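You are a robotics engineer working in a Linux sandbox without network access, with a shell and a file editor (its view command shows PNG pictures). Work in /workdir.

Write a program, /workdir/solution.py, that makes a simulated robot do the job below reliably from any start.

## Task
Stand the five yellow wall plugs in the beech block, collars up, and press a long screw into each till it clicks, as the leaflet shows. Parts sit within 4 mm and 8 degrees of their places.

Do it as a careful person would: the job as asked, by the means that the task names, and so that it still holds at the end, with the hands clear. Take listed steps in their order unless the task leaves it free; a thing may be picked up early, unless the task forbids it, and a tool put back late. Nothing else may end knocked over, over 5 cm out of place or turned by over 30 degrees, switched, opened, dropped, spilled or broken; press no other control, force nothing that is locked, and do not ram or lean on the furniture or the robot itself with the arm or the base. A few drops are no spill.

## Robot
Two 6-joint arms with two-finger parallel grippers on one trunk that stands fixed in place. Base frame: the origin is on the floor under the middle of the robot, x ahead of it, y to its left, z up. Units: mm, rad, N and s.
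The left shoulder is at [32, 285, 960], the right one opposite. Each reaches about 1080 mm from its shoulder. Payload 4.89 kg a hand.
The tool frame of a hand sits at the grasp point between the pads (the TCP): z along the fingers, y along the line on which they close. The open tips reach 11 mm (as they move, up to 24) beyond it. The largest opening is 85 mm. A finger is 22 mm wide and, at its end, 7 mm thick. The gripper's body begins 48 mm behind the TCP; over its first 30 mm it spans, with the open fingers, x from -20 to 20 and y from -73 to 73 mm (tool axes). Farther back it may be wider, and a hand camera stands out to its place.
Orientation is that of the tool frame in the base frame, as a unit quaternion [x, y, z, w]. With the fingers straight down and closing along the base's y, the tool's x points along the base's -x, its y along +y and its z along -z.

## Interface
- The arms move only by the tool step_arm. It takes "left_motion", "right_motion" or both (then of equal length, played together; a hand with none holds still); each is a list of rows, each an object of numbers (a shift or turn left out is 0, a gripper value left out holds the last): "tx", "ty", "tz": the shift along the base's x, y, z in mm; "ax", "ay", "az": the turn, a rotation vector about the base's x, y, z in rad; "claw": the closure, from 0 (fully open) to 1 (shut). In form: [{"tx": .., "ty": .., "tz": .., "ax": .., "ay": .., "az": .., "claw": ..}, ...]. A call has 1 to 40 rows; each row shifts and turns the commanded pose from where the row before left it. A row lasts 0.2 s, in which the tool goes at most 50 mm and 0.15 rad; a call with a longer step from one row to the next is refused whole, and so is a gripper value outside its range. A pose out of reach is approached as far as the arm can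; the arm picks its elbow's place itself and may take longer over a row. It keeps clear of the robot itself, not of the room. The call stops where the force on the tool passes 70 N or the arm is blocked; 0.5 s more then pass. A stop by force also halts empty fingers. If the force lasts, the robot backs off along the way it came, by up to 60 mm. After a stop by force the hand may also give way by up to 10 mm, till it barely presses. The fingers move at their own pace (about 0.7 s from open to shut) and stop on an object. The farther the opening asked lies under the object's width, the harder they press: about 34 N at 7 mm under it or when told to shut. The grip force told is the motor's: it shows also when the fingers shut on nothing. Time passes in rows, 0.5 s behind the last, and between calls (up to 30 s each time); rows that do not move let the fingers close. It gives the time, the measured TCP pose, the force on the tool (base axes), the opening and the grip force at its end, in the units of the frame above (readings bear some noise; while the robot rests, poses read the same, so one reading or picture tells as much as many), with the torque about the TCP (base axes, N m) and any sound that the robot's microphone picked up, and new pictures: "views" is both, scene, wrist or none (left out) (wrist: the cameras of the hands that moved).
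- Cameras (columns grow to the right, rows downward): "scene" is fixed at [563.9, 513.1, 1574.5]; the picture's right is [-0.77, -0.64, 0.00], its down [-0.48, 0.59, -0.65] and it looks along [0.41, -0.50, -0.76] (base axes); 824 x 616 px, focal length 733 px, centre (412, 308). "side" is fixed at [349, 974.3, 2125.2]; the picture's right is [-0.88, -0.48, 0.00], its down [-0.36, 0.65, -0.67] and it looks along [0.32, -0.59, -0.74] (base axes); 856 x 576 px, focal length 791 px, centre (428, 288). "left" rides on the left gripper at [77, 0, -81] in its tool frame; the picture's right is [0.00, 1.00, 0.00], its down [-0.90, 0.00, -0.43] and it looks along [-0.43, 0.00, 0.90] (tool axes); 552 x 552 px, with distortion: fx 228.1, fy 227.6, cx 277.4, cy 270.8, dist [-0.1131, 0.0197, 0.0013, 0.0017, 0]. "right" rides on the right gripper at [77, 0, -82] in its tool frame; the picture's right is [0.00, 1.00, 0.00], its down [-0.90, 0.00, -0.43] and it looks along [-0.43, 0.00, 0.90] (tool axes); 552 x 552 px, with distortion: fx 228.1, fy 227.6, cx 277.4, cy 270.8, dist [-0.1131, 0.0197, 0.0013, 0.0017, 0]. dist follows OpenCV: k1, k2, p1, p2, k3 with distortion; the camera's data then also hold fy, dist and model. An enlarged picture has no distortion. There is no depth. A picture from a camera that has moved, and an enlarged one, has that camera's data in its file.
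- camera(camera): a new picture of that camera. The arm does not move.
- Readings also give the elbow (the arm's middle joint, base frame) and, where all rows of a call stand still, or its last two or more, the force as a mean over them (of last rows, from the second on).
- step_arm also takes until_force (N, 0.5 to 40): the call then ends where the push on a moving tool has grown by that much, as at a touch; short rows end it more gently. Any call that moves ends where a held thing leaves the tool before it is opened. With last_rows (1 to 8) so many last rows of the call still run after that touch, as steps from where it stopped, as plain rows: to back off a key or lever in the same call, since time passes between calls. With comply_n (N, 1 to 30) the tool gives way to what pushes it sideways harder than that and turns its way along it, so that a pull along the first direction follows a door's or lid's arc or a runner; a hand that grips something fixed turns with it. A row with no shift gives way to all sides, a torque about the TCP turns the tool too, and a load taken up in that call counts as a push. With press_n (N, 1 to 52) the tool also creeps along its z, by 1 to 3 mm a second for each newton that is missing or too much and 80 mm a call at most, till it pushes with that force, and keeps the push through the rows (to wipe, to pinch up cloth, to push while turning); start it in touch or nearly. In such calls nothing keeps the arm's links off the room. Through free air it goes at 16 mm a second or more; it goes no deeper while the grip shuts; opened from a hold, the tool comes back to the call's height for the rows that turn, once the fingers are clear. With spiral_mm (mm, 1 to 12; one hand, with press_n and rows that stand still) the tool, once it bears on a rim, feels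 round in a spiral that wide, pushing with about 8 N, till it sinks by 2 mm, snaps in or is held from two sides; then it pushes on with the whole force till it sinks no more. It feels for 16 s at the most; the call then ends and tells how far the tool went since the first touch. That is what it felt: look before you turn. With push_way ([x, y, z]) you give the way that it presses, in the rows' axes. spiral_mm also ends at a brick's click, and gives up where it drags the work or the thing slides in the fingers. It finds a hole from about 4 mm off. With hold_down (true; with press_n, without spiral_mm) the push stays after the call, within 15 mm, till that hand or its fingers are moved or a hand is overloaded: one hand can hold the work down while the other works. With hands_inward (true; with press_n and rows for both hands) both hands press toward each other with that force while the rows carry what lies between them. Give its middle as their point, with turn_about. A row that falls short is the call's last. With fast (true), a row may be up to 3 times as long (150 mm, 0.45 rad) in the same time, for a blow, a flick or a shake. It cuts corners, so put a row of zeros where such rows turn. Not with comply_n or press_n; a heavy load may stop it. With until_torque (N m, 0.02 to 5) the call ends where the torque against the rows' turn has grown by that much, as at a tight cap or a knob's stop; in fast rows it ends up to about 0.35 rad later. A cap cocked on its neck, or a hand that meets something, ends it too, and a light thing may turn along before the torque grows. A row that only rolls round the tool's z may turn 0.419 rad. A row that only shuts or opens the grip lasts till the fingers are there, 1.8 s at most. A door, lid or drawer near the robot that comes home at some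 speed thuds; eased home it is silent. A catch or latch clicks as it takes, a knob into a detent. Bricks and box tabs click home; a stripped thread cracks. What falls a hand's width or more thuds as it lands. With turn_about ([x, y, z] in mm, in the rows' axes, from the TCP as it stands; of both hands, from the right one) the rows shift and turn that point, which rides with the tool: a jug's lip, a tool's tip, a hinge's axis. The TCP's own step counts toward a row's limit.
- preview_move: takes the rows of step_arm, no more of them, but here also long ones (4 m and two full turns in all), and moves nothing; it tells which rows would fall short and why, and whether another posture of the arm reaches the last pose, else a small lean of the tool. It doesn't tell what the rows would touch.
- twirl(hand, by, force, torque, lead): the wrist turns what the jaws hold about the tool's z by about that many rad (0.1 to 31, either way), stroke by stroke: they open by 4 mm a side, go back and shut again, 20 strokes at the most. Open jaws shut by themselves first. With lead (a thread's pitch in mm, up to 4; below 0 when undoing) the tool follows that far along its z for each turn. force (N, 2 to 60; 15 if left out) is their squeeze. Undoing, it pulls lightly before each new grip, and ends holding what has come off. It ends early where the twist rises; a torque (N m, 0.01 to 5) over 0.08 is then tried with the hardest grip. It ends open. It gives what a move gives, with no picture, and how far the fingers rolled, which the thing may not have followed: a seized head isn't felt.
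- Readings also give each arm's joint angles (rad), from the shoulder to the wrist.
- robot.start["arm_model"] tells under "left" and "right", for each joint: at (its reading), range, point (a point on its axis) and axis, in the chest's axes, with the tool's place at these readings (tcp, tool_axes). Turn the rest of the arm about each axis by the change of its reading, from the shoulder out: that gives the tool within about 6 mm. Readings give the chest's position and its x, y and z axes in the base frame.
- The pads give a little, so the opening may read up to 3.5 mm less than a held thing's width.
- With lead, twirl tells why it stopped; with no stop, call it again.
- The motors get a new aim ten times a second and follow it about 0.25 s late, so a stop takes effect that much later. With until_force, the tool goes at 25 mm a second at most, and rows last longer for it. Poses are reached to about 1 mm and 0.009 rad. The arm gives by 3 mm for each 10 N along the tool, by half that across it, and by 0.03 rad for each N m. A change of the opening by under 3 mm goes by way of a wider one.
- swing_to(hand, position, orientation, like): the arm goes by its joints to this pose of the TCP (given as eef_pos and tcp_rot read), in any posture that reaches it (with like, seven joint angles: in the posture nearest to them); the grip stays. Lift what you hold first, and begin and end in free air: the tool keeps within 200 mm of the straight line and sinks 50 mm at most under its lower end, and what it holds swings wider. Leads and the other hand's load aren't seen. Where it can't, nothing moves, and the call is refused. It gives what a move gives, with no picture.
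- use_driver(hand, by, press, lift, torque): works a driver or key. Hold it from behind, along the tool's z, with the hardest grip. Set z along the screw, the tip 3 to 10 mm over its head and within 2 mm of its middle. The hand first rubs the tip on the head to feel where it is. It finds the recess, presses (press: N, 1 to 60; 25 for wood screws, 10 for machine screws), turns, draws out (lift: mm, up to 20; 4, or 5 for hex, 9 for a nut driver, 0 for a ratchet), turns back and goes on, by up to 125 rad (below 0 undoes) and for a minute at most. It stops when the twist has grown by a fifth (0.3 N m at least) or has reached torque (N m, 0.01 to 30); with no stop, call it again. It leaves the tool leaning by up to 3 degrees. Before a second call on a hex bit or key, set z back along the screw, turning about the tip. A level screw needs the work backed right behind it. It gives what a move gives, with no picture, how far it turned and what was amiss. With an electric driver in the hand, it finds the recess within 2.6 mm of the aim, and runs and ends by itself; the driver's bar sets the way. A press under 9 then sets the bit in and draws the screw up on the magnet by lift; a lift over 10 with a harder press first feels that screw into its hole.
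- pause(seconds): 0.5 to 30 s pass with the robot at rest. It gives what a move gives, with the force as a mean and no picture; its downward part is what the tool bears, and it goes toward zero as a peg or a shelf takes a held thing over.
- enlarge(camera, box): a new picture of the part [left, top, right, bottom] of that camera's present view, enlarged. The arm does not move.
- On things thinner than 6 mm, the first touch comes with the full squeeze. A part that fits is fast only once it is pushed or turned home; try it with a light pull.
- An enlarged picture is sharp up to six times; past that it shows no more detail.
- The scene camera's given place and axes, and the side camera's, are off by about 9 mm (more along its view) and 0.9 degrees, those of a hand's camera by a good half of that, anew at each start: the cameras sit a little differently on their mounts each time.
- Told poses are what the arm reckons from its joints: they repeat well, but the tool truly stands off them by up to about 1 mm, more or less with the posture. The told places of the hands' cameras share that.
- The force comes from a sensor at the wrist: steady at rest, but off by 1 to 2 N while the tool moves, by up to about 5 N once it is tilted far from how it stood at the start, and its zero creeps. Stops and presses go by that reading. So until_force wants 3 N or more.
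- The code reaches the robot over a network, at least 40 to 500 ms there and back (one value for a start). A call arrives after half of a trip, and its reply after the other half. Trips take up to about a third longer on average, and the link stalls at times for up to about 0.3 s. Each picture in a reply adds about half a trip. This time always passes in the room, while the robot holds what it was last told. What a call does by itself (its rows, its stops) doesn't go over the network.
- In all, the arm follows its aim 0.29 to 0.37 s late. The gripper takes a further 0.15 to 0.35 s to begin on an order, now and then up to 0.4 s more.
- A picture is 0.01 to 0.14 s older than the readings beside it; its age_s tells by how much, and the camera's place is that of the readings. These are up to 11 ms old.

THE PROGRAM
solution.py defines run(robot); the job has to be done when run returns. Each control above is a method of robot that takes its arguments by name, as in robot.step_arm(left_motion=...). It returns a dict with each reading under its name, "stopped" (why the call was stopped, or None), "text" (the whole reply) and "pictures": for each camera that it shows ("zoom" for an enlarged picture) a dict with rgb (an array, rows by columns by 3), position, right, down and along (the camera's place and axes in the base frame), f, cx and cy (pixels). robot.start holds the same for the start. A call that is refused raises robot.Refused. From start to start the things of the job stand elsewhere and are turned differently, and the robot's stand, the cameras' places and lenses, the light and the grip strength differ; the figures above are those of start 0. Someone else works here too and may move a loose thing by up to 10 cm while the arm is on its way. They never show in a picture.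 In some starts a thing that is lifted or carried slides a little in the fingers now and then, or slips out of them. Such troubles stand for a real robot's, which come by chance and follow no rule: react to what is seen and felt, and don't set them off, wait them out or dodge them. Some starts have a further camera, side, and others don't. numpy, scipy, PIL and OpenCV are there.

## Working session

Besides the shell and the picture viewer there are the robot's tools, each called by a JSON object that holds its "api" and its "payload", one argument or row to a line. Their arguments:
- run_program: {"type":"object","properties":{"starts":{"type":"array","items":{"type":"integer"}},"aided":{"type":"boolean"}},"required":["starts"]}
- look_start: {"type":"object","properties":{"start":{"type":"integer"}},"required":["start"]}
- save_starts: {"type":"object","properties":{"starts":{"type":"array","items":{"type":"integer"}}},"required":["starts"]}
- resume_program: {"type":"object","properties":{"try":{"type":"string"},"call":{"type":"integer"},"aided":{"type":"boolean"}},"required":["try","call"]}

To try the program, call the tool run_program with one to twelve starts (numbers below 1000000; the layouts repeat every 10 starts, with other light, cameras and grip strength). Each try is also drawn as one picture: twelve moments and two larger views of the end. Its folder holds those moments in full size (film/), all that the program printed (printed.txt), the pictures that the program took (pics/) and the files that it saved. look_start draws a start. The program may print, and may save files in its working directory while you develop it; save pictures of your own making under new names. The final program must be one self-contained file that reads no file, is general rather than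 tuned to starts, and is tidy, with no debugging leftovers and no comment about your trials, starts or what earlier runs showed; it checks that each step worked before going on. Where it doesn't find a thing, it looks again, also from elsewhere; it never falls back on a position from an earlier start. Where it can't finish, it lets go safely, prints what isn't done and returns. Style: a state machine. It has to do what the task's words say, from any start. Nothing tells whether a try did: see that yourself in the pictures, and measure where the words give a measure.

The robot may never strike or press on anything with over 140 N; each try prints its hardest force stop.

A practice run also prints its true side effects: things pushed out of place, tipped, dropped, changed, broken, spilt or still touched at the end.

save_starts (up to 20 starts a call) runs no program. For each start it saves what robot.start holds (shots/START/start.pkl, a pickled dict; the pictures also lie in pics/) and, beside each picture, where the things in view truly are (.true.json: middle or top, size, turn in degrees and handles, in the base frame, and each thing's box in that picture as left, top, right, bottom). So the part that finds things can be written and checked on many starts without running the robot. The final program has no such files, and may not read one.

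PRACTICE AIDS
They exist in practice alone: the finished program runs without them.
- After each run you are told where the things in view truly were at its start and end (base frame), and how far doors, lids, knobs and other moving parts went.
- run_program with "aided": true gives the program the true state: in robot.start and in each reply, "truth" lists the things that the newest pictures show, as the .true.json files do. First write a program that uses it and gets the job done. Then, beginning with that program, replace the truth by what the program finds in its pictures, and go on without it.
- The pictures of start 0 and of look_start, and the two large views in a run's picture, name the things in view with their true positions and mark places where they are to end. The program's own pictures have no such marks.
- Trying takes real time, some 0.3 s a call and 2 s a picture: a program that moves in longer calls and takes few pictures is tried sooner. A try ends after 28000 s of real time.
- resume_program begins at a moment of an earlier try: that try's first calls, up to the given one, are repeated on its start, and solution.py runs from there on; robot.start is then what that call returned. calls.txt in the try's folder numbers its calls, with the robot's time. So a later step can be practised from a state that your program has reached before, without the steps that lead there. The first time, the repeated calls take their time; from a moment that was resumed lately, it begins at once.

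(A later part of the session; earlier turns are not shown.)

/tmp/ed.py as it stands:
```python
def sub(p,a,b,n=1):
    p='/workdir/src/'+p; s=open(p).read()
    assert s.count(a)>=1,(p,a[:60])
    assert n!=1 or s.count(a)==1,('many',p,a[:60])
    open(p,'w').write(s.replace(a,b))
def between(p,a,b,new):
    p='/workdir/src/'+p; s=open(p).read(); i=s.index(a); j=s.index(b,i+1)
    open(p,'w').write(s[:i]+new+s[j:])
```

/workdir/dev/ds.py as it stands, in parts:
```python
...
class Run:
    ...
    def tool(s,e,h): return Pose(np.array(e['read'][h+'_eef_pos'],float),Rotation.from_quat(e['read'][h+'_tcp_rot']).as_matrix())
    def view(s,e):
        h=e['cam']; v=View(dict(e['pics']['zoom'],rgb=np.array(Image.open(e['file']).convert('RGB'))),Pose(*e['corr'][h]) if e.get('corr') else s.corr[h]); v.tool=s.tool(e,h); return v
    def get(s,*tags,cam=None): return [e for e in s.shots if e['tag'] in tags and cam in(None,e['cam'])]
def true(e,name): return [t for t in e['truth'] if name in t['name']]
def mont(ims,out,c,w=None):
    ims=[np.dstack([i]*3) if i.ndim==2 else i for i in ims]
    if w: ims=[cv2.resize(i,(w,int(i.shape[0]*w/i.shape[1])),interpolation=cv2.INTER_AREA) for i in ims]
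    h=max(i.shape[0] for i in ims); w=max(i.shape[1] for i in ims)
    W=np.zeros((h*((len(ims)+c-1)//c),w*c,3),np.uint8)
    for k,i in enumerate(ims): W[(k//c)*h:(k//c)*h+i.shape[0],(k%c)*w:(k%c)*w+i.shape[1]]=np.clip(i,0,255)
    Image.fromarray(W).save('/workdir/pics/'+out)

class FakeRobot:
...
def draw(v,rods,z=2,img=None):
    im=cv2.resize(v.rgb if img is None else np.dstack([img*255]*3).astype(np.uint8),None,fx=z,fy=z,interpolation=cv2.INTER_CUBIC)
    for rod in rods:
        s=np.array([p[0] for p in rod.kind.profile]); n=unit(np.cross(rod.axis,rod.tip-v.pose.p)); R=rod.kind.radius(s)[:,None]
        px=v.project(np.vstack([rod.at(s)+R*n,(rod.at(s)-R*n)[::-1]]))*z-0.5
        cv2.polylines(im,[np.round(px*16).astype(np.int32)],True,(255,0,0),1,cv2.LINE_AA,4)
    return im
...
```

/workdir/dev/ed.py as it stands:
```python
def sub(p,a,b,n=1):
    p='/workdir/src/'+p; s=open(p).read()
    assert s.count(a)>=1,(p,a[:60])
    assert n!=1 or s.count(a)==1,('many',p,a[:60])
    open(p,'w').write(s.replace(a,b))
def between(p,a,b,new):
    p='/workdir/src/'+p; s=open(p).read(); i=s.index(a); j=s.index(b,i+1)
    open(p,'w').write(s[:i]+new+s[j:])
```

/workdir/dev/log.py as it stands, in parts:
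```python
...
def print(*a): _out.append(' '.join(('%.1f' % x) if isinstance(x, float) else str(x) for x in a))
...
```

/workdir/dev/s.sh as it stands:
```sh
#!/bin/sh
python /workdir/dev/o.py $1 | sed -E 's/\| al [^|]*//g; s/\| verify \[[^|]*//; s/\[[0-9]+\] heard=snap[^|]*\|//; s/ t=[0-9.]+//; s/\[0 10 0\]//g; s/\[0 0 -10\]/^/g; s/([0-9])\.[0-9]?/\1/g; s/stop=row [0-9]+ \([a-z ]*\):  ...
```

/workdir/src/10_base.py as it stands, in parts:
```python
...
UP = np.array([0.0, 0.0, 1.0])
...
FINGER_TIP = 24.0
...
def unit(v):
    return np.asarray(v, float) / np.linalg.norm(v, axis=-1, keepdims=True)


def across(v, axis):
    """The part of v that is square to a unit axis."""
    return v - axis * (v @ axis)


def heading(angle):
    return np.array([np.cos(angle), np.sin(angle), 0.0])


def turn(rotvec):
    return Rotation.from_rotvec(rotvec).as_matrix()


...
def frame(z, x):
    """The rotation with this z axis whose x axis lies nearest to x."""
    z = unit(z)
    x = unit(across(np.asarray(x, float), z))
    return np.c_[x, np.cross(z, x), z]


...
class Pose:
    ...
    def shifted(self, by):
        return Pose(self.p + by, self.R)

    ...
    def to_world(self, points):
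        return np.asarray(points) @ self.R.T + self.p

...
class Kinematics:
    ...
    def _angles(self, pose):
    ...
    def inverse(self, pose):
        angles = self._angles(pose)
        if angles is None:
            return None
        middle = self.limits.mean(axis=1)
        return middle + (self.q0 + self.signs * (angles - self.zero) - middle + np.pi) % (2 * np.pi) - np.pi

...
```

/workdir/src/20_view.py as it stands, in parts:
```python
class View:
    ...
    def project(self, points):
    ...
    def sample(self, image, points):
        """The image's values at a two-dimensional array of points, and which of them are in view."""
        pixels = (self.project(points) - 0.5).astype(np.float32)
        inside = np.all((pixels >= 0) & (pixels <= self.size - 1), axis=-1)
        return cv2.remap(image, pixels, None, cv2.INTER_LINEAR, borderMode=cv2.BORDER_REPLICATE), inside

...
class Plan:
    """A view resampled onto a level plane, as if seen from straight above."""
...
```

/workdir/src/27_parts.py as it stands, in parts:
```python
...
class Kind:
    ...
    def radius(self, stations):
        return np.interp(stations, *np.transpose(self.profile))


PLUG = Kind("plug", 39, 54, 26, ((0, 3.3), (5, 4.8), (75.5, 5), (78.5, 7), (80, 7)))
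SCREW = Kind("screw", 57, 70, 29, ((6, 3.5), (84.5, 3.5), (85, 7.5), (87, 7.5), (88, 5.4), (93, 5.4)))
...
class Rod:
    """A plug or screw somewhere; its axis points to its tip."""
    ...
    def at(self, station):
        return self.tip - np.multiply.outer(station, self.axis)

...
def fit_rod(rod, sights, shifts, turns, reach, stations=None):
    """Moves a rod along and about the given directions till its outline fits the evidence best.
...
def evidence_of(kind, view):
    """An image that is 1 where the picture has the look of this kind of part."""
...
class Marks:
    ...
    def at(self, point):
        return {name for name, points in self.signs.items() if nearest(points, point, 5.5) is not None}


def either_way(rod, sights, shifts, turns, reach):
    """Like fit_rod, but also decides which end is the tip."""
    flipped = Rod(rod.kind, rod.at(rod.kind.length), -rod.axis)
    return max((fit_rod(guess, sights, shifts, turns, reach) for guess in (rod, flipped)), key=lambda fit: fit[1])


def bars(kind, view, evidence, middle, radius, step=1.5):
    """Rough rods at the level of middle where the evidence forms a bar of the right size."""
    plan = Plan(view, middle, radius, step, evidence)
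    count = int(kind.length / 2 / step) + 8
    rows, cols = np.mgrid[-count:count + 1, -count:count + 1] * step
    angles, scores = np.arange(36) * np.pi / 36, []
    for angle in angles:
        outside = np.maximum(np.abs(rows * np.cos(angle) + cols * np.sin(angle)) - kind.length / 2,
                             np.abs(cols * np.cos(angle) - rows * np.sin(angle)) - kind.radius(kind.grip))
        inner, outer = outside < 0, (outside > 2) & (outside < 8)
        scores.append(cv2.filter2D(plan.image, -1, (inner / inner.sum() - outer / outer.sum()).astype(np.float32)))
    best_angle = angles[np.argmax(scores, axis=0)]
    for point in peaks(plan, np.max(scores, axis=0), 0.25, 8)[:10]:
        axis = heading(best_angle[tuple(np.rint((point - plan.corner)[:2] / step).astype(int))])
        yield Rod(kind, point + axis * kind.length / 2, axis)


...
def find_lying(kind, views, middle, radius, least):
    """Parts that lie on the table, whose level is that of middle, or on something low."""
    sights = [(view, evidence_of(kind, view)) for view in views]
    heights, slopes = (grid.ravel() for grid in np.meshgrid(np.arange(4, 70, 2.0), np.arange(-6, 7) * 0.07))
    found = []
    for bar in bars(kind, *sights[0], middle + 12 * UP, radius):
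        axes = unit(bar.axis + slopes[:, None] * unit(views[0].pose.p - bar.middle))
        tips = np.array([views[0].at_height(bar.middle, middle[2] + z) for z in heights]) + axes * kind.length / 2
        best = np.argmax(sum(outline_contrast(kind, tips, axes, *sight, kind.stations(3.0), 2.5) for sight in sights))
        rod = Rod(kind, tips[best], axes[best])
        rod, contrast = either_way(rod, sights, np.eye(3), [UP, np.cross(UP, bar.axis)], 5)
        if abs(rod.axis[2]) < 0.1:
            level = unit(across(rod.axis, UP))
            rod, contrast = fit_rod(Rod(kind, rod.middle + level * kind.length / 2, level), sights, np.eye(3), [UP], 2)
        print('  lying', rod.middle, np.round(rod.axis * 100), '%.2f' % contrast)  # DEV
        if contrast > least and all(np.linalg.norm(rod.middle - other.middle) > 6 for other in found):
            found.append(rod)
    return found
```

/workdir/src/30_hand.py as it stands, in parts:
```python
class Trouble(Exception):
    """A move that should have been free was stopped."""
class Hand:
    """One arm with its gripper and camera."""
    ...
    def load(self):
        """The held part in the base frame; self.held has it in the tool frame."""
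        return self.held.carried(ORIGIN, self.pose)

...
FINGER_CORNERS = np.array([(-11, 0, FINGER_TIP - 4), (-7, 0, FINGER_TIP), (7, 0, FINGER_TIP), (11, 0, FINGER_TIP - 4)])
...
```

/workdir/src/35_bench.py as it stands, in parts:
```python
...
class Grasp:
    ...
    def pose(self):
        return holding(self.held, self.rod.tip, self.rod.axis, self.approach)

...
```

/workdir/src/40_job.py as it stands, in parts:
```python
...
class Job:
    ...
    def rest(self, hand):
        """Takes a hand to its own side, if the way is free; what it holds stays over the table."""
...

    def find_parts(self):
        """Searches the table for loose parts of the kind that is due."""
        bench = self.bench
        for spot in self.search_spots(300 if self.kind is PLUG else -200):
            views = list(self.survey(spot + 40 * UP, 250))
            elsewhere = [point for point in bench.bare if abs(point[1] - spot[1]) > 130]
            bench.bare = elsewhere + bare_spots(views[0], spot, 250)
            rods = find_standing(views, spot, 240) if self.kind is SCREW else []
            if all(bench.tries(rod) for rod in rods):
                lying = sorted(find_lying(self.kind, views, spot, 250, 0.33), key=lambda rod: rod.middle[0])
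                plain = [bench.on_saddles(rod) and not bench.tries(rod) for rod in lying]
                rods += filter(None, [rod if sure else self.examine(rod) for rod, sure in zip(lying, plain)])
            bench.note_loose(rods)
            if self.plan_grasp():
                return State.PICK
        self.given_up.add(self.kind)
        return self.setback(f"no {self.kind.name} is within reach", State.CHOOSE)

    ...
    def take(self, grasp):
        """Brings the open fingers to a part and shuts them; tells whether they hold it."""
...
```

```bash
cd /workdir
grep -v "align\|verify\|sunk\|heard=snap\|  block" runs/016_start1/out.txt | cut -c1-170 | sed -n '8,44p'; echo; grep -v "align\|verify\|sunk\|heard=snap\|  block\|lying" runs/016_start0/out.txt | cut -c1-170 | tail -42
```

```text
  lying [1022.   360.8  758. ] [ -0. 100.   0.] 0.55
  lying [907.2 360.5 758.5] [ -0. 100.   0.] 0.59
  parts [869.  360.3 759.2][ 0 10  0] [907.2 360.5 759.2][ 0 10  0] [945.5 360.5 759.2][ 0 10  0] [983.8 360.6 759.2][ 0 10  0] [1022.   360.8  759.2][ 0 10  0]
PICK n=35 t=100.7
  DROP at 10 35 [893.9 318.3 825.6] [-0.2  1.  -0.2]
Setback: forced drop
RECOVER n=45 t=137.4
INSPECT n=45 t=137.4
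FIND_PARTS n=52 t=158.9
  lying [944.4 360.4 757.9] [ -0. 100.   0.] 0.57
  lying [1020.6  360.8  758.2] [ -0. 100.   0.] 0.54
  lying [907.1 360.3 758.1] [ -1. 100.   0.] 0.60
  lying [982.5 360.6 758.1] [ -0. 100.   0.] 0.57
  lying [888.  320.6 749.9] [-23.  97.   0.] 0.60
  lying [944.7 360.5 757. ] [ -0. 100.   0.] 0.59
  lying [888. 321. 749.] [-23.  97.   0.] 0.76
  lying [906.9 360.4 758.5] [ -0. 100.   0.] 0.80
  lying [950.  369.1 743.4] [-17. -88.  44.] 0.56
  lying [910.9 376.8 744.6] [  6.  97. -25.] 0.55
  lying [892.6 272.2 767.4] [ -3.  91. -40.] 0.17
  lying [877.3 371.2 757.9] [-15.  95.  26.] 0.15
  parts [888. 321. 749.][-2 10  0] [907.1 360.3 759.2][ 0 10  0] [944.4 360.4 759.2][ 0 10  0] [982.5 360.6 759.2][ 0 10  0] [1020.6  360.8  759.2][ 0 10  0]
PICK n=64 t=192.7
PICK n=82 t=244.4
PICK n=100 t=286.1
PICK n=118 t=327.6
PICK n=136 t=367.7
   [141] heard=None stop=stopped in row 7 (left hand): the force on the tool changed 
Setback: the fingers did not get the plug
FIND_PARTS n=144 t=391.2
  lying [886.3 321.6 750. ] [-23.  97.   0.] 0.59
  lying [815.7  96.1 811.9] [-11.  93.  36.] 0.21
  lying [815.4  97.4 812.9] [-11.  93.  36.] 0.20
  lying [815.2  99.7 814.9] [-11.  93.  36.] 0.20
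  lying [815.4  97.5 812.9] [-11.  93.  36.] 0.20
  lying [815.4  97.5 812.9] [-11.  93.  35.] 0.20
  lying [815.2  99.8 812.7] [-11.  95.  31.] 0.20

Setback: the screw lies the other way round
PICK n=405 t=1072.6
Setback: the screw lies the other way round
PICK n=408 t=1089.7
LAY_DOWN n=415 t=1116.8
   [419] heard=None stop=stopped in row 7 (left hand): the force on the tool changed 
Setback: the screw needs a new grip
FIND_PARTS n=421 t=1140.7
  parts [741.  -82.  746.5][10  2  0] [ 957.4 -143.4  745.4][-10  -3  -1]
PICK n=446 t=1216.9
   [451] heard=None stop=stopped in row 7 (left hand): the force on the tool changed 
Setback: the arms are in each other's way
RECOVER n=454 t=1242.0
INSPECT n=454 t=1242.0
   [462] heard=None stop=stopped in row 8 (left hand): the held thing left the tool; 
Setback: the screw left the fingers
RECOVER n=462 t=1266.6
INSPECT n=462 t=1266.6
FIND_PARTS n=468 t=1283.5
  parts [676.4 -86.7 746. ][10  0  0] [ 958.2 -142.8  746.6][-10  -2   0]
PICK n=493 t=1359.7
   [498] heard=None stop=stopped in row 7 (left hand): the force on the tool changed 
PICK n=516 t=1421.6
LAY_DOWN n=523 t=1443.7
   [525] heard=None stop=stopped in row 8 (right hand): the force on the tool passed 
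Setback: the right hand was stopped on its way
RECOVER n=525 t=1447.8
INSPECT n=525 t=1447.8
   [526] heard=None stop=stopped in row 34 (right hand): the arm was blocked (forearm
Setback: the right arm was blocked
RECOVER n=526 t=1456.2
INSPECT n=526 t=1456.2
   [527] heard=None stop=stopped in row 7 (right hand): the arm was blocked (forearm 
Setback: the right arm was blocked
RECOVER n=527 t=1459.3
INSPECT n=527 t=1459.3
   [528] heard=None stop=stopped in row 7 (right hand): the arm was blocked (forearm 
Setback: the right arm was blocked
FINISH n=528 t=1462.3
LAY_DOWN n=528 t=1462.3
Setback: the screw needs a new grip
Not done: 0 of the plugs and 1 of the screws are not in place.
```

```bash
cd /workdir; f(){ grep -v "align\|verify\|sunk\|heard=snap\|  block\|lying\|RECOVER\|force on the tool changed" runs/016_start$1/out.txt | sed -E 's/ t=[0-9.]+//' | tr '\n' '|' | sed -E 's/ +/ /g; s/([0-9])\.[0-9]?/\1/g; s/FIND_PARTS/FP/g; s/Setback: the //g'; echo; echo; }; for s in 1 4 5 7; do f $s | cut -c330-1500; done; f 0 | cut -c900-2200; grep -h "blocked\|passed" runs/016_start0/calls.txt | head -3; python - <<'E'
import pickle
L=pickle.load(open('/workdir/runs/016_start0/log.pkl','rb'))['log']
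for e in L:
    if 522<=e['n']<=527: print(e['n'],e['tag'],e['stopped'],e['read']['right_eef_pos'],e['read']['right_wrist_force'],e['read']['right_joint angles'])
E
```

```text
82 360 759][ 0 10 0] [1020 360 759][ 0 10 0]|PICK n=64|PICK n=82|PICK n=100|PICK n=118|PICK n=136|fingers did not get the plug|FP n=144| parts [886 321 749][-2 10 0]|PICK n=156|LAY_DOWN n=162|plug needs a new grip|FP n=167| parts [759 329 745][7 8 0]|PICK n=179|fingers did not get the plug|FP n=187| parts [759 329 745 ][7 8 0]|PICK n=200|LAY_DOWN n=207|plug needs a new grip|FP n=212| parts [695 384 744][6 8 0]|PICK n=224|fingers did not get the plug|FP n=232| parts [695 384 745][6 8 0]|PICK n=245|LAY_DOWN n=252|plug needs a new grip|FP n=257| parts [699 449 744][5 9 0]|PICK n=269|fingers did not get the plug|FP n=277| parts [699 449 745][5 9 0]|PICK n=290|LAY_DOWN n=297|plug needs a new grip|FP n=302| parts [699 450 745][5 9 0]|PICK n=314|LAY_DOWN n=321|plug needs a new grip|FP n=326| parts [695 444 745][5 9 0]|PICK n=338|LAY_DOWN n=345|plug needs a new grip|FP n=350| parts [699 450 745 ][5 9 0]|PICK n=362|LAY_DOWN n=369|plug needs a new grip|FP n=374| parts [699 450 745][5 9 0]|PICK n=386|LAY_DOWN n=393|plug needs a new grip|FP n=398| parts [699 450 745][5 9 0]|PICK n=410|LAY_DOWN n=417|plug needs a new grip|FP n=422| parts [698 450 745][5 9 0]|PICK n=

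985 311 759][ 0 10 0] [1023 311 759][ 0 10 0]|PICK n=64|PICK n=82|PICK n=100|PICK n=118|PICK n=136|LAY_DOWN n=144|plug needs a new grip|FP n=149| parts [759 241 745][8 7 0]|PICK n=161|fingers did not get the plug|FP n=169| parts [760 241 744][8 7 0]|PICK n=182|LAY_DOWN n=188|plug needs a new grip|FP n=193| parts [700 300 745][7 7 0]|PICK n=205|fingers did not get the plug|FP n=213| parts [700 300 744][7 7 0]|PICK n=226|LAY_DOWN n=232|plug needs a new grip|FP n=237| parts [760 239 744][7 7 0]|PICK n=249|LAY_DOWN n=255|plug needs a new grip|FP n=260| parts [700 300 744][7 7 0]|PICK n=272|LAY_DOWN n=278|plug needs a new grip|FP n=283| parts [760 239 744][7 7 0]|PICK n=295|LAY_DOWN n=302|plug needs a new grip|FP n=307| parts [700 300 744][7 7 0]|PICK n=319|LAY_DOWN n=325|plug needs a new grip|FP n=330| parts [760 241 745][7 7 0]|PICK n=342|LAY_DOWN n=348|plug needs a new grip|FP n=353| parts [700 299 744][7 7 0]|PICK n=365|LAY_DOWN n=371|plug needs a new grip|FP n=376| parts [760 239 744][7 7 0]|PICK n=388|LAY_DOWN n=394|plug needs a new grip|FP n=399| parts [701 300 744][7 7 0]|PICK n=411|LAY_DOWN n=417|plug needs a new grip|FP n=422| parts [760 240 745][7

031 290 760][ 0 10 0] [1032 109 746][-8 6 0]|PICK n=64|PICK n=82|PICK n=100|PICK n=118|PICK n=135|fingers did not get the plug|FP n=143| parts [1032 109 746][-8 6 0]|PICK n=155|LAY_DOWN n=162|plug needs a new grip|FP n=167| parts [759 240 745][8 7 0]|PICK n=179|fingers did not get the plug|FP n=187| parts [760 239 745][7 7 0]|PICK n=200|LAY_DOWN n=207|plug needs a new grip|FP n=212| parts [700 300 745][7 7 0]|PICK n=224|fingers did not get the plug|FP n=231| parts [700 299 745][7 7 0]|PICK n=244|LAY_DOWN n=251|plug needs a new grip|FP n=256| parts [759 239 746][7 7 0]|PICK n=268|LAY_DOWN n=274|plug needs a new grip|FP n=279|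 parts [699 299 745][7 7 0]|PICK n=291|LAY_DOWN n=298|plug needs a new grip|FP n=303| parts [759 240 745][7 7 0]|PICK n=315|LAY_DOWN n=322|plug needs a new grip|FP n=327| parts [699 300 746 ][7 7 0]|PICK n=339|LAY_DOWN n=345|plug needs a new grip|FP n=350| parts [759 240 746 ][7 7 0]|PICK n=362|LAY_DOWN n=369|plug needs a new grip|FP n=374| parts [700 300 745][7 7 0]|PICK n=386|LAY_DOWN n=392|plug needs a new grip|FP n=397| parts [760 239 746 ][7 7 0]|PICK n=409|LAY_DOWN n=415|plug needs a new grip|FP n=420| parts [699 299 746 ][7 7 

1 271 759][ 0 10 0] [1029 271 759][ 0 10 0]|PICK n=59|PICK n=77|PICK n=94|PICK n=112|FP n=129| parts [999 10 745][-10 0 0]|PICK n=148|fingers did not get the plug|FP n=155| parts [999 10 744][-10 0 0]|PICK n=173|fingers did not get the plug|FP n=180| parts [999 10 744][-10 0 0]|PICK n=198|fingers did not get the plug|FP n=204|Setback: no plug is within reach| parts [999 10 744][-10 0 0]|INSPECT n=242|FP n=249| parts [ 887 -346 792][ 0 0 -10] [ 895 -306 792][ 0 0 -10] [ 900 -267 792][ 0 0 -10] [ 899 -229 792][ 0 0 -10] [ 906 -191 792][ 0 0 -10]|PICK n=255|PICK n=274| SHORT 9 False|INSPECT n=292|Setback: place 4 does not look right|RESEAT n=299| reseat -1|INSPECT n=303|PICK n=309|PICK n=328|INSPECT n=347|FINISH n=354|Not done: 1 of the plugs and 1 of the screws are not in place.|

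K n=247|PICK n=266|PICK n=284| [292] heard=thud stop=stopped in row 17 (right hand): the held thing left the tool|screw left the fingers|INSPECT n=292|FP n=299| parts [ 926 -183 792][ 0 0 -10]|PICK n=306| SHORT 11 False|INSPECT n=324|Setback: place 3 does not look right|RESEAT n=331| [335] heard=None stop=stopped in row 3 (left hand): the held thing left the tool; | reseat -0|INSPECT n=335|FP n=341| parts [ 836 -135 746][ 5 -8 -2] [ 958 -142 746][-10 -2 0]|PICK n=366|LAY_DOWN n=373|screw needs a new grip|FP n=378| parts [ 762 -186 741][-2 10 -2] [ 964 -141 746 ][10 2 0]|PICK n=402|screw lies the other way round|PICK n=405|screw lies the other way round|PICK n=408|LAY_DOWN n=415|screw needs a new grip|FP n=421| parts [741 -82 746][10 2 0] [ 957 -143 745][-10 -3 -1]|PICK n=446|arms are in each other's way|INSPECT n=454| [462] heard=None stop=stopped in row 8 (left hand): the held thing left the tool; |screw left the fingers|INSPECT n=462|FP n=468| parts [676 -86 746 ][10 0 0] [ 958 -142 746][-10 -2 0]|PICK n=493|PICK n=516|LAY_DOWN n=523| [525] heard=None stop=stopped in row 8 (right hand): the force on the tool passed |right hand was stopped on its way|INSPECT n=525| [526] heard=None stop=stopped in row 34 (right hand): the arm was blocked (forearm|right arm was blocked|INSPECT n=5

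522 pick None [974.6, -140.6, 765.9] [0.7, -1.3, 1.3] [0.133, 1.382, 0.0, 0.321, 1.866, 1.482, -0.098]
523 pick None [975.2, -140.3, 789.9] [-0.2, -0.7, -1.6] [0.133, 1.365, 0.0, 0.295, 1.822, 1.482, -0.096]
524 lay_down None [972.5, -141.0, 895.6] [0.5, -0.8, -0.8] [0.133, 1.368, 0.0, 0.019, 1.559, 1.482, -0.096]
525 lay_down stopped in row 8 (right hand): the force on the tool passed its limit at 70 N (the readings are from after the stop); the commanded pose is now the measured one [963.1, -142.6, 765.7] [0.3, -0.3, 0.3] [0.143, 1.299, 0.0, 0.503, 1.983, 1.522, 0.021]
526 inspect stopped in row 34 (right hand): the arm was blocked (forearm on something outside); the commanded pose is now the measured one [798.0, -298.6, 959.7] [0.0, -2.5, -3.2] [-0.019, 1.021, 0.0, 1.723, 4.484, 1.567, -0.002]
527 inspect stopped in row 7 (right hand): the arm was blocked (forearm on something outside); the commanded pose is now the measured one [798.0, -298.9, 959.8] [0.4, -1.7, -3.2] [-0.019, 1.025, 0.0, 1.721, 4.489, 1.567, -0.002]
```

```bash
cd /workdir; cat > /tmp/a.py <<'E'
exec(open('/workdir/dev/ds.py').read())
r=Run('/workdir/runs/016_start0'); H=Hand(FakeRobot(r),'right'); print(H.arm.limits.T, H.arm.q0)
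L={e['n']:e for e in r.log}
for n in (524,525,526):
    P=r.tool(L[n-1],'right'); rows=L[n]['kw']['right_motion']; print(n,len(rows),'from',P.p,H.arm.inverse(P))
    for k,w in enumerate(rows):
        P=Pose(P.p+[w['tx'],w['ty'],w['tz']],turn([w['ax'],w['ay'],w['az']])@P.R)
        if k%4==0 or k==len(rows)-1: print('  ',k,P.p,P.R[:,2],H.arm.inverse(P))
r=Run('/workdir/runs/016_start1')
for e in r.log:
    if 180<=e['n']<=187: print(e['n'],e['name'],e['read']['left_eef_pos'],e['read']['left_grip_width'],e['read']['left_wrist_force'],(e['stopped'] or '')[:20],r.tool(e,'left').to_world(FINGER_CORNERS)[:,2].min().round(1), e['truth'] and [t['middle'] for t in true(e,'wall plug')][:1])
E
python /tmp/a.py
```

```text
[[-2.97 -1.66  0.03 -1.15 -2.97 -3.05]
 [ 2.97  1.95  2.86  4.76  2.97  3.05]] [ 0.13 -0.03  1.77  1.74  1.57  0.13]
524 40 from [ 975.2 -140.3  789.9] [ 0.13  1.36  0.3   1.83  1.48 -0.1 ]
   0 [ 975.2  -140.3   818.95] [ 0.15  0.11 -0.98] [ 0.13  1.35  0.26  1.77  1.48 -0.1 ]
   4 [ 975.2  -140.3   935.16] [ 0.15  0.11 -0.98] None
   8 [ 967.27 -140.21  938.69] [ 0.13  0.09 -0.99] None
   12 [ 956.8  -140.29  938.82] [ 0.11  0.08 -0.99] None
   16 [ 942.12 -140.73  939.69] [ 0.08  0.05 -1.  ] None
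   20 [ 922.74 -141.8   940.19] [ 0.05  0.02 -1.  ] [0.16 1.21 0.19 1.45 1.56 0.88]
   24 [ 899.82 -143.7   940.51] [ 0.01 -0.02 -1.  ] [0.17 1.12 0.36 1.49 1.59 1.24]
   28 [ 875.99 -146.28  940.96] [-0.02 -0.06 -1.  ] [0.18 1.05 0.49 1.5  1.62 1.59]
   32 [ 854.29 -149.11  941.06] [-0.05 -0.09 -0.99] [0.19 0.99 0.59 1.51 1.65 1.9 ]
   36 [ 836.62 -151.73  941.06] [-0.07 -0.11 -0.99] [0.2  0.95 0.66 1.52 1.67 2.13]
   39 [ 825.94 -153.44  941.06] [-0.09 -0.13 -0.99] [0.2  0.93 0.7  1.52 1.68 2.27]
525 8 from [ 972.5 -141.   895.6] None
   0 [ 969.27 -141.53  895.6 ] [ 0.16  0.1  -0.98] [ 0.14  1.29  0.18  1.65  1.5  -0.06]
   4 [ 963.04 -142.59  835.67] [ 0.17  0.07 -0.98] [0.14 1.24 0.43 1.86 1.53 0.02]
   7 [ 963.04 -142.59  745.67] [ 0.17  0.07 -0.98] [0.14 1.33 0.5  2.   1.53 0.02]
526 34 from [ 963.1 -142.6  765.7] [0.14 1.3  0.5  1.98 1.52 0.02]
   0 [ 963.1  -142.6   800.56] [ 0.17  0.07 -0.98] [0.14 1.26 0.48 1.93 1.52 0.02]
   4 [ 963.1  -142.6   940.01] [ 0.17  0.07 -0.98] [0.14 1.27 0.1  1.56 1.52 0.02]
   8 [ 986.39 -155.5   940.01] [ 0.32  0.08 -0.94] [0.13 1.14 0.43 1.91 1.53 0.02]
   12 [1006.22 -176.39  940.01] [ 0.52  0.09 -0.85] [0.11 1.06 0.71 2.31 1.53 0.02]
   16 [1005.75 -207.9   940.01] [ 0.74  0.08 -0.67] [0.08 0.99 1.01 2.85 1.54 0.01]
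   20 [ 967.29 -243.62  940.01] [ 0.92  0.06 -0.4 ] [0.04 0.98 1.29 3.43 1.55 0.01]
   24 [ 902.71 -272.59  940.01] [ 0.99  0.02 -0.13] [0.01 1.   1.5  3.94 1.56 0.  ]
   28 [ 840.44 -290.72  969.47] [ 1.   -0.    0.06] [-0.01  0.98  1.65  4.27  1.57  0.  ]
   32 [ 800.25 -299.64  958.  ] [ 0.99 -0.02  0.17] [-0.02  1.03  1.71  4.49  1.57  0.  ]
   33 [ 800.25 -299.64  923.51] [ 0.99 -0.02  0.17] [-0.02  1.11  1.68  4.53  1.57  0.  ]
180 step_arm [716.2, 279.6, 858.8] 18.7 [-1.0, -1.1, -0.5]  834.5 None
181 step_arm [716.1, 279.6, 858.8] 18.7 [-1.0, -1.1, -0.7]  834.5 NoneTraceback (most recent call last):
  File "/tmp/a.py", line 11, in <module>
    if 180<=e['n']<=187: print(e['n'],e['name'],e['read']['left_eef_pos'],e['read']['left_grip_width'],e['read']['left_wrist_force'],(e['stopped'] or '')[:20],r.tool(e,'left').to_world(FINGER_CORNERS)[:,2].min().round(1), e['truth'] and [t['middle'] for t in true(e,'wall plug')][:1])
                                                                                                                                                                                                                                              ~^^^^^^^^^^
KeyError: 'middle'
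```

```bash
cd /workdir; cat > /tmp/a.py <<'E'
exec(open('/workdir/dev/ds.py').read())
r=Run('/workdir/runs/016_start0')
print([l for e in r.log if e['n']==524 for l in e['text'].split('\n') if not l.startswith(('left_','right_','chest','time'))])
for name,lo,hi in (('1',182,187),('7',150,155),('1',139,143)):
  r=Run('/workdir/runs/016_start'+name)
  for e in r.log:
    if lo<=e['n']<=hi:
        P=r.tool(e,'left')
        if e['truth']: t=true(e,'wall plug'); print([{k:v for k,v in x.items() if k not in('name','box')} for x in t if 744<list(x.values())[1][2]<753] if t else '')
        print(e['n'],e['name'],P.p,P.R[:,2],P.R[:,1],e['read']['left_grip_width'],e['read']['left_wrist_force'],(e['stopped'] or '')[:20],P.to_world(FINGER_CORNERS)[:,2].min().round(1))
E
python /tmp/a.py
```

```text
['right hand out of reach, approached as far as the arm can: row 4 (row 4: joint 3 at its end (1 is at the shoulder); short by 10.0 mm and 0.0 rad)', "right joints allow a turn about the tool's z of: [3.142, -2.967]"]
[{'centre': [760.0, 330.0, 746.0], 'size': [14.0, 13.0, 80.0], 'yaw': -45.0, 'tilt': 89, 'foot_top_z': [736.0, 755.0]}]
182 enlarge [716.1 279.6 858.8] [ 0.33  0.38 -0.87] [ 0.76 -0.65  0.  ] 18.7 [-1.0, -1.1, -0.7]  834.5
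183 step_arm [747.7 317.9 772.8] [ 0.33  0.38 -0.87] [ 0.76 -0.65  0.  ] 18.7 [-0.9, -0.6, -0.4]  748.5
184 step_arm [750.6 319.9 766.5] [ 0.32  0.38 -0.87] [ 0.76 -0.65  0.  ] 18.4 [-0.4, -0.8, 0.2] stopped in row 8 (le 742.2
185 step_arm [750.5 319.4 767.4] [ 0.32  0.38 -0.87] [ 0.76 -0.65  0.  ] 18.7 [-0.9, -1.0, -0.5]  743.1
186 step_arm [750.4 319.4 767.4] [ 0.32  0.38 -0.87] [ 0.75 -0.66 -0.01] 19.4 [-1.1, -0.9, -0.8]  743.1
187 step_arm [738.2 306.8 797.7] [ 0.32  0.38 -0.87] [ 0.75 -0.66 -0.01] 19.4 [-1.0, -0.8, -0.7]  773.4
[{'centre': [1000.0, 10.0, 746.0], 'size': [14.0, 13.0, 80.0], 'yaw': 84.0, 'tilt': 89, 'foot_top_z': [736.0, 755.0]}]
150 enlarge [932.3  13.2 860.1] [ 0.5  -0.02 -0.86] [ 0.03  1.   -0.  ] 19.5 [-0.3, -2.1, -1.2]  835.8
151 step_arm [982.7  11.1 771.5] [ 0.49 -0.01 -0.87] [0.03 1.   0.01] 19.5 [-0.6, -2.2, -1.0]  747.2
152 step_arm [986.5  10.9 766.6] [ 0.5  -0.02 -0.87] [ 0.03  1.   -0.  ] 19.5 [0.0, -2.1, -1.0] stopped in row 6 (le 742.3
153 step_arm [986.5  10.8 766.6] [ 0.5  -0.02 -0.87] [ 0.03  1.   -0.  ] 19.5 [-0.4, -2.4, -1.1]  742.3
154 step_arm [986.5  10.8 766.6] [ 0.5  -0.02 -0.87] [ 0.03  1.   -0.  ] 19.5 [-0.5, -2.5, -1.3]  742.3
155 step_arm [967.4  11.8 797.8] [ 0.5  -0.02 -0.87] [ 0.03  1.   -0.  ] 19.5 [-0.1, -2.1, -1.8]  773.5
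[{'centre': [887.0, 321.0, 750.0], 'size': [14.0, 13.0, 80.0], 'yaw': 9.0, 'tilt': 89, 'foot_top_z': [740.0, 759.0]}]
139 enlarge [895.5 253.9 862.5] [-0.06  0.5  -0.86] [0.97 0.23 0.07] 19.1 [-1.5, 0.6, -0.7]  838.3
140 step_arm [889.5 301.8 774. ] [-0.06  0.5  -0.86] [0.97 0.23 0.07] 19.1 [-1.5, 0.9, -0.5]  749.8
141 step_arm [888.9 304.9 771.2] [-0.06  0.5  -0.86] [0.97 0.22 0.07] 19.1 [-1.5, 1.6, 0.9] stopped in row 7 (le 747.0
142 step_arm [889.  304.5 771.2] [-0.05  0.5  -0.86] [0.97 0.22 0.07] 19.1 [-1.6, 1.0, -0.3]  747.0
143 step_arm [889.  304.6 771.2] [-0.05  0.5  -0.86] [0.97 0.23 0.07] 19.1 [-1.3, 0.6, -0.7]  747.0
```

```bash
cd /workdir
cat > /tmp/a.py <<'E'
exec(open('/workdir/dev/ds.py').read())
import builtins
print=lambda *a:None
ims=[];cases=[]
for p in sorted(glob.glob('/workdir/runs/016_*')+glob.glob('/workdir/runs/013_*')+['/workdir/runs/014_start28']):
    r=Run(p)
    for e in r.get('pick'):
        v=r.view(e)
        for t in (true(e,'frame screw') if e['truth'] else []):
            c=np.array(t['centre'])
            if c[2]<760 and np.linalg.norm(v.project(c)-v.size/2)<90 and np.linalg.norm(c-v.pose.p)<330:
                pl=Plan(v,c,60,0.6); ev=Plan(v,c,60,0.6,evidence_of(SCREW,v)).image
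                ims+=[pl.image*1.3,ev*255]; builtins.print(r.name,e['n'],c,t['yaw'],t['tilt'])
mont(ims[:24],'a.png',8,160)
E
python /tmp/a.py
```

```text
14 328 [ 960. -246.  746.] 54.0 87
14 436 [ 960. -246.  746.] 54.0 87
0 368 [ 837. -134.  746.] -137.0 87
0 405 [ 762. -187.  746.] -153.0 87
0 408 [ 959. -143.  746.] -84.0 87
0 411 [ 762. -187.  746.] -153.0 87
0 449 [741. -82. 746.] 92.0 87
0 496 [677. -87. 746.] 90.0 87
0 519 [ 959. -143.  746.] -84.0 87
2 302 [953. -32. 746.] 101.0 87
2 368 [953. -32. 746.] 101.0 87
2 395 [953. -31. 746.] 102.0 87
2 418 [792. -71. 746.] -158.0 87
3 337 [867. -65. 746.] 116.0 87
3 369 [ 798. -247.  745.] -128.0 87
```

View /workdir/pics/a.png

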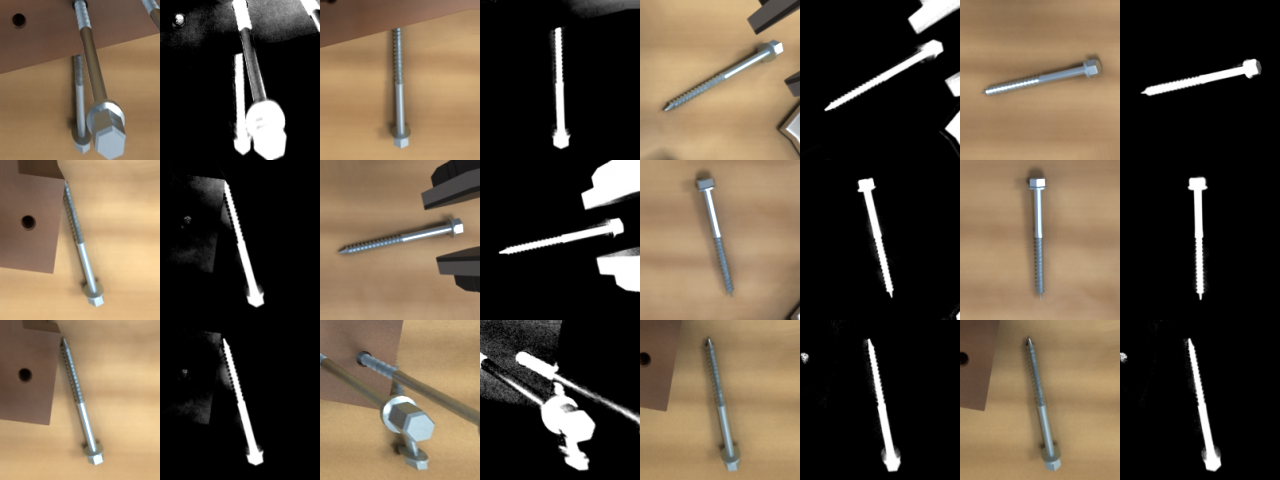

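```bash
cd /workdir; cp -r src /tmp/src_before; cat > /tmp/e.py <<'E'
exec(open('/workdir/dev/ed.py').read())
# direction by the head's width
between('27_parts.py','def either_way(','def bars(','''def head_fill(rod, sights):
    """How much evidence lies where the rod's head or collar stands out from its shank."""
    kind, fills = rod.kind, []
    stations = kind.stations(0.5)
    stations = stations[kind.radius(stations) > kind.radius(kind.grip) + 1.5]
    for view, evidence in sights:
        out = np.outer(kind.radius(stations) - 0.7, unit(np.cross(rod.axis, rod.tip - view.pose.p)))
        fills.append(view.sample(evidence, rod.at(stations) + np.array([out, -out]))[0].mean())
    return np.mean(fills)


def either_way(rod, sights, shifts, turns, reach):
    """Like fit_rod, but also decides which end is the tip."""
    flipped = Rod(rod.kind, rod.at(rod.kind.length), -rod.axis)
    fits = [fit_rod(guess, sights, shifts, turns, reach) for guess in (rod, flipped)]
    return max(fits, key=lambda fit: fit[1] + 0.3 * head_fill(fit[0], sights))


''')
between('27_parts.py','''        if abs(rod.axis[2]) < 0.1:''','''        print('  lying\'''','''        if abs(rod.axis[2]) < 0.35:
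            level = unit(across(rod.axis, UP))
            flat = either_way(Rod(kind, rod.middle + level * kind.length / 2, level), sights, np.eye(3), [UP], 6)
            if abs(rod.axis[2]) < 0.1 or flat[1] > contrast - 0.03:
                rod, contrast = flat
''')
# grip depth at the finger's deepest corner
sub('40_job.py','''        if (FINGER_TIP * UP - held.tip) @ unit(across(UP, held.axis)) > -0.5:
''','''        if np.max((FINGER_CORNERS - held.tip) @ unit(across(UP, held.axis))) > 0.5:
''')
sub('40_job.py','''        bench.misses.pop()
''','''        bench.misses = [point for point in bench.misses if np.linalg.norm(point - rod.middle) > 12]
''')
# rest with a held part: fingers down
between('40_job.py','''        side = np.sign(hand.arm.points[0][1])''','''        if np.linalg.norm(hand.pose.p - pose.p) > 20''','''        side = np.sign(hand.arm.points[0][1])
        spot = [780, side * 330, self.bench.table + 200] if hand.held else [440, side * 380, 1080]
        pose = Pose(np.array(spot, float), frame(-UP, heading(np.pi)))
''')
# routes stay within reach; a call that falls short is the move's last
sub('30_hand.py','''            if self.reading["stopped"]:
                return False
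''','''            if "out of reach" in self.reading["text"]:
                raise Trouble(f"the {self.name} arm fell short")
            if self.reading["stopped"]:
                return False
''')
sub('30_hand.py','''        start = self.pose
        q0, q1 = self.arm.inverse(start), self.arm.inverse(goal)
        if q0 is None or q1 is None:
            return [start.shifted(60 * UP), goal]
''','''        start = self.arm.drawn_in(self.pose)
        q0, q1 = self.arm.inverse(start), self.arm.inverse(self.arm.drawn_in(goal))
        if q0 is None or q1 is None:
            raise Trouble(f"the {self.name} arm has no way there")
''')
sub('30_hand.py','''        return [pose.shifted(UP * (z - pose.p[2])) for pose, z in zip(poses, heights)] + [goal]
''','''        lifted = [pose.shifted(UP * (z - pose.p[2])) for pose, z in zip(poses, heights)]
        rising, sinking = (
            [end.shifted(UP * lift) for lift in np.arange(30, top.p[2] - end.p[2] - 15, 30)]
            for end, top in ((start, lifted[0]), (goal, lifted[-1])))
        return [self.arm.drawn_in(pose) for pose in rising + lifted + sinking[::-1]] + [goal]
''')
sub('10_base.py','''    def comfortable(self, pose):''','''    def drawn_in(self, pose):
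        """A pose moved toward the shoulder as far as it takes to keep the elbow bent."""
        inward = unit(across(self.points[0] - pose.p, UP))
        for distance in range(0, 150, 3):
            angles = self._angles(pose.shifted(distance * inward))
            if angles is not None and angles[2] > 0.17:
                return pose.shifted(distance * inward)
        return pose

    def comfortable(self, pose):''')
E
python /tmp/e.py; cat > /tmp/a.py <<'E'
import sys
s=open('/workdir/dev/ds.py').read().replace('/workdir/src/',sys.argv[1]); exec(s)
import builtins
print=lambda *a:None
out=[]
for p in sorted(glob.glob('/workdir/runs/016_start[0237]')+glob.glob('/workdir/runs/013_*')+['/workdir/runs/014_start28']):
    r=Run(p); fs=r.get('find_parts'); seen=set()
    for i in range(len(fs)-2):
        es=fs[i:i+3]
        if es[2]['n']-es[0]['n']>6 or not es[0]['truth'] or min(e['pics']['zoom']['f'] for e in es)<900: continue
        vs=[r.view(e) for e in es]
        for kind,nm in ((SCREW,'frame screw'),(PLUG,'wall plug')):
            for t in true(es[0],nm):
                c=np.array(t['centre'])
                if 60<t['tilt']<120 and c[2]<757 and all(np.linalg.norm(v.project(c)-v.size/2)<50 for v in vs) and tuple(c//4) not in seen:
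                    seen.add(tuple(c//4))
                    f=find_lying(kind,vs,np.r_[c[:2],740],60,0.36); f=[x for x in f if np.linalg.norm(x.middle-c)<20]
                    if f:
                        x=min(f,key=lambda x:np.linalg.norm(x.middle-c)); builtins.print(r.name,es[0]['n'],kind.name,t['tilt'],np.round(x.middle-c,1),np.round(x.axis,2))
                        out.append(cv2.resize(draw(vs[0],[x],1),(200,200),interpolation=cv2.INTER_AREA))
                    else: builtins.print(r.name,es[0]['n'],kind.name,t['tilt'],'NONE')
mont(out,'a.png',8)
E
python /tmp/a.py /tmp/src_before/ > /tmp/o1 & sleep 1; time python /tmp/a.py /workdir/src/ > /tmp/o2; wait; paste /tmp/o1 /tmp/o2 | sed -E 's/ +/ /g' | awk -F'\t' '{sub(/^[0-9]+ [0-9]+ [a-z]+ [0-9]+/,"",$2); print $1" => "$2}'
```

```text
11 60 plug 89 [ 0.5 0.7 -0.7] [-0.62 0.79 0. ] =>  [ 0.5 0.7 -0.7] [-0.62 0.79 0. ]
11 113 plug 79 [-0.6 0.1 -0.1] [-0.54 0.82 -0.17] =>  [-0.6 0.1 -0.1] [-0.54 0.82 -0.17]
11 195 plug 80 [-0.3 0.8 -1.4] [-0.54 0.82 -0.17] =>  [-0.3 0.8 -1.4] [-0.54 0.82 -0.17]
12 60 plug 89 [ 0.3 0.1 -0. ] [-0.24 0.97 0. ] =>  [ 0.3 0.1 -0. ] [-0.24 0.97 0. ]
12 176 plug 89 [ 0.7 -0.2 -1.2] [0.72 0.69 0. ] =>  [ 0.7 -0.2 -1.2] [0.72 0.69 0. ]
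12 226 plug 89 [ 0.7 -0.2 -0.8] [0.56 0.83 0. ] =>  [ 0.7 -0.2 -0.8] [0.56 0.83 0. ]
12 322 plug 89 [ 1.1 -0.1 -1.1] [0.65 0.76 0. ] =>  [ 1.1 -0.1 -1.1] [0.65 0.76 0. ]
14 60 plug 89 [-1.7 -1.1 -1. ] [-0.82 0.57 0. ] =>  [-1.7 -1.1 -1. ] [-0.82 0.57 0. ]
14 113 plug 89 [-1.5 -0.9 -1.1] [-0.99 0.15 0. ] =>  [-1.5 -0.9 -1.1] [-0.99 0.15 0. ]
14 202 plug 89 [-1.6 -1.5 -1.1] [0.75 0.66 0. ] =>  [-1.6 -1.5 -1.1] [0.75 0.66 0. ]
14 263 plug 89 [-1.3 -1.2 -1.9] [0.63 0.78 0. ] =>  [-1.3 -1.2 -1.9] [0.63 0.78 0. ]
14 430 screw 87 [ 0.5 -0.9 -1.5] [-1. -0.03 0. ] =>  [ 0.5 -0.9 -1.5] [-1. -0.03 0. ]
0 155 plug 89 [ 0.3 -0.3 -1.2] [-0.99 0.14 0. ] =>  [ 0.3 -0.3 -1.2] [-0.99 0.14 0. ]
0 185 plug 89 [-0.7 0.2 -0.2] [0.53 0.85 0. ] =>  [-0.7 0.2 -0.2] [0.53 0.85 0. ]
0 350 screw 87 [-0.3 -1.6 1. ] [ 0.51 -0.85 -0.14] =>  [-0.8 -1. 1.3] [ 0.48 -0.88 0. ]
0 362 screw 87 [-1.5 -0.7 -1.2] [-0.95 -0.28 -0.11] =>  [-1. 0.2 0.4] [-0.97 -0.24 0. ]
0 386 screw 87 [-0.1 -0.3 0.1] [ 0.21 -0.98 0. ] =>  [-0.1 -0.3 0.1] [ 0.21 -0.98 0. ]
0 430 screw 87 [0. 0.1 0.5] [0.97 0.23 0. ] =>  [0. 0.1 0.5] [0.97 0.23 0. ]
0 477 screw 87 [-0.7 0.2 0.3] [1. 0.02 0. ] =>  [-0.7 0.2 0.3] [1. 0.02 0. ]
2 60 plug 79 [ 0.5 0.3 -0.2] [-0.7 0.69 -0.19] =>  [ 0.5 0.3 -0.2] [-0.7 0.69 -0.19]
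2 155 plug 89 [-0.3 0.6 0.1] [0.7 0.72 0. ] =>  [-0.3 0.6 0.1] [0.7 0.72 0. ]
2 199 plug 89 [-0.2 0.2 0.4] [0.62 0.79 0. ] =>  [-0.2 0.2 0.4] [0.62 0.79 0. ]
2 362 screw 87 [0.5 0.8 1.4] [-0.98 -0.18 0. ] =>  [0.5 0.8 1.4] [-0.98 -0.18 0. ]
2 412 screw 87 [-0.3 1.6 3.1] [ 0.3 -0.94 0.17] =>  [0. 1.1 1.7] [ 0.35 -0.94 0. ]
3 61 plug 89 [ 0.5 -0.6 -0.2] [-0.14 0.99 0. ] =>  [ 0.5 -0.6 -0.2] [-0.14 0.99 0. ]
3 156 plug 88 [ 0.9 -0.2 -0.5] [0.78 0.63 0. ] =>  [ 0.9 -0.2 -0.5] [0.78 0.63 0. ]
3 331 screw 87 [ 0.7 0.5 -0.3] [-0.93 -0.37 0. ] =>  [ 0.7 0.5 -0.3] [-0.93 -0.37 0. ]
3 362 screw 87 [-0. -0.7 1.1] [ 0.75 -0.66 -0.11] =>  [-0.2 -0.5 0.9] [ 0.74 -0.67 0. ]
7 144 plug 89 [-0.7 0.4 -0.9] [-1. 0.03 0. ] =>  [-0.7 0.4 -0.9] [-1. 0.03 0. ]
real	1m6.489s
user	1m51.959s
sys	0m13.595s
```

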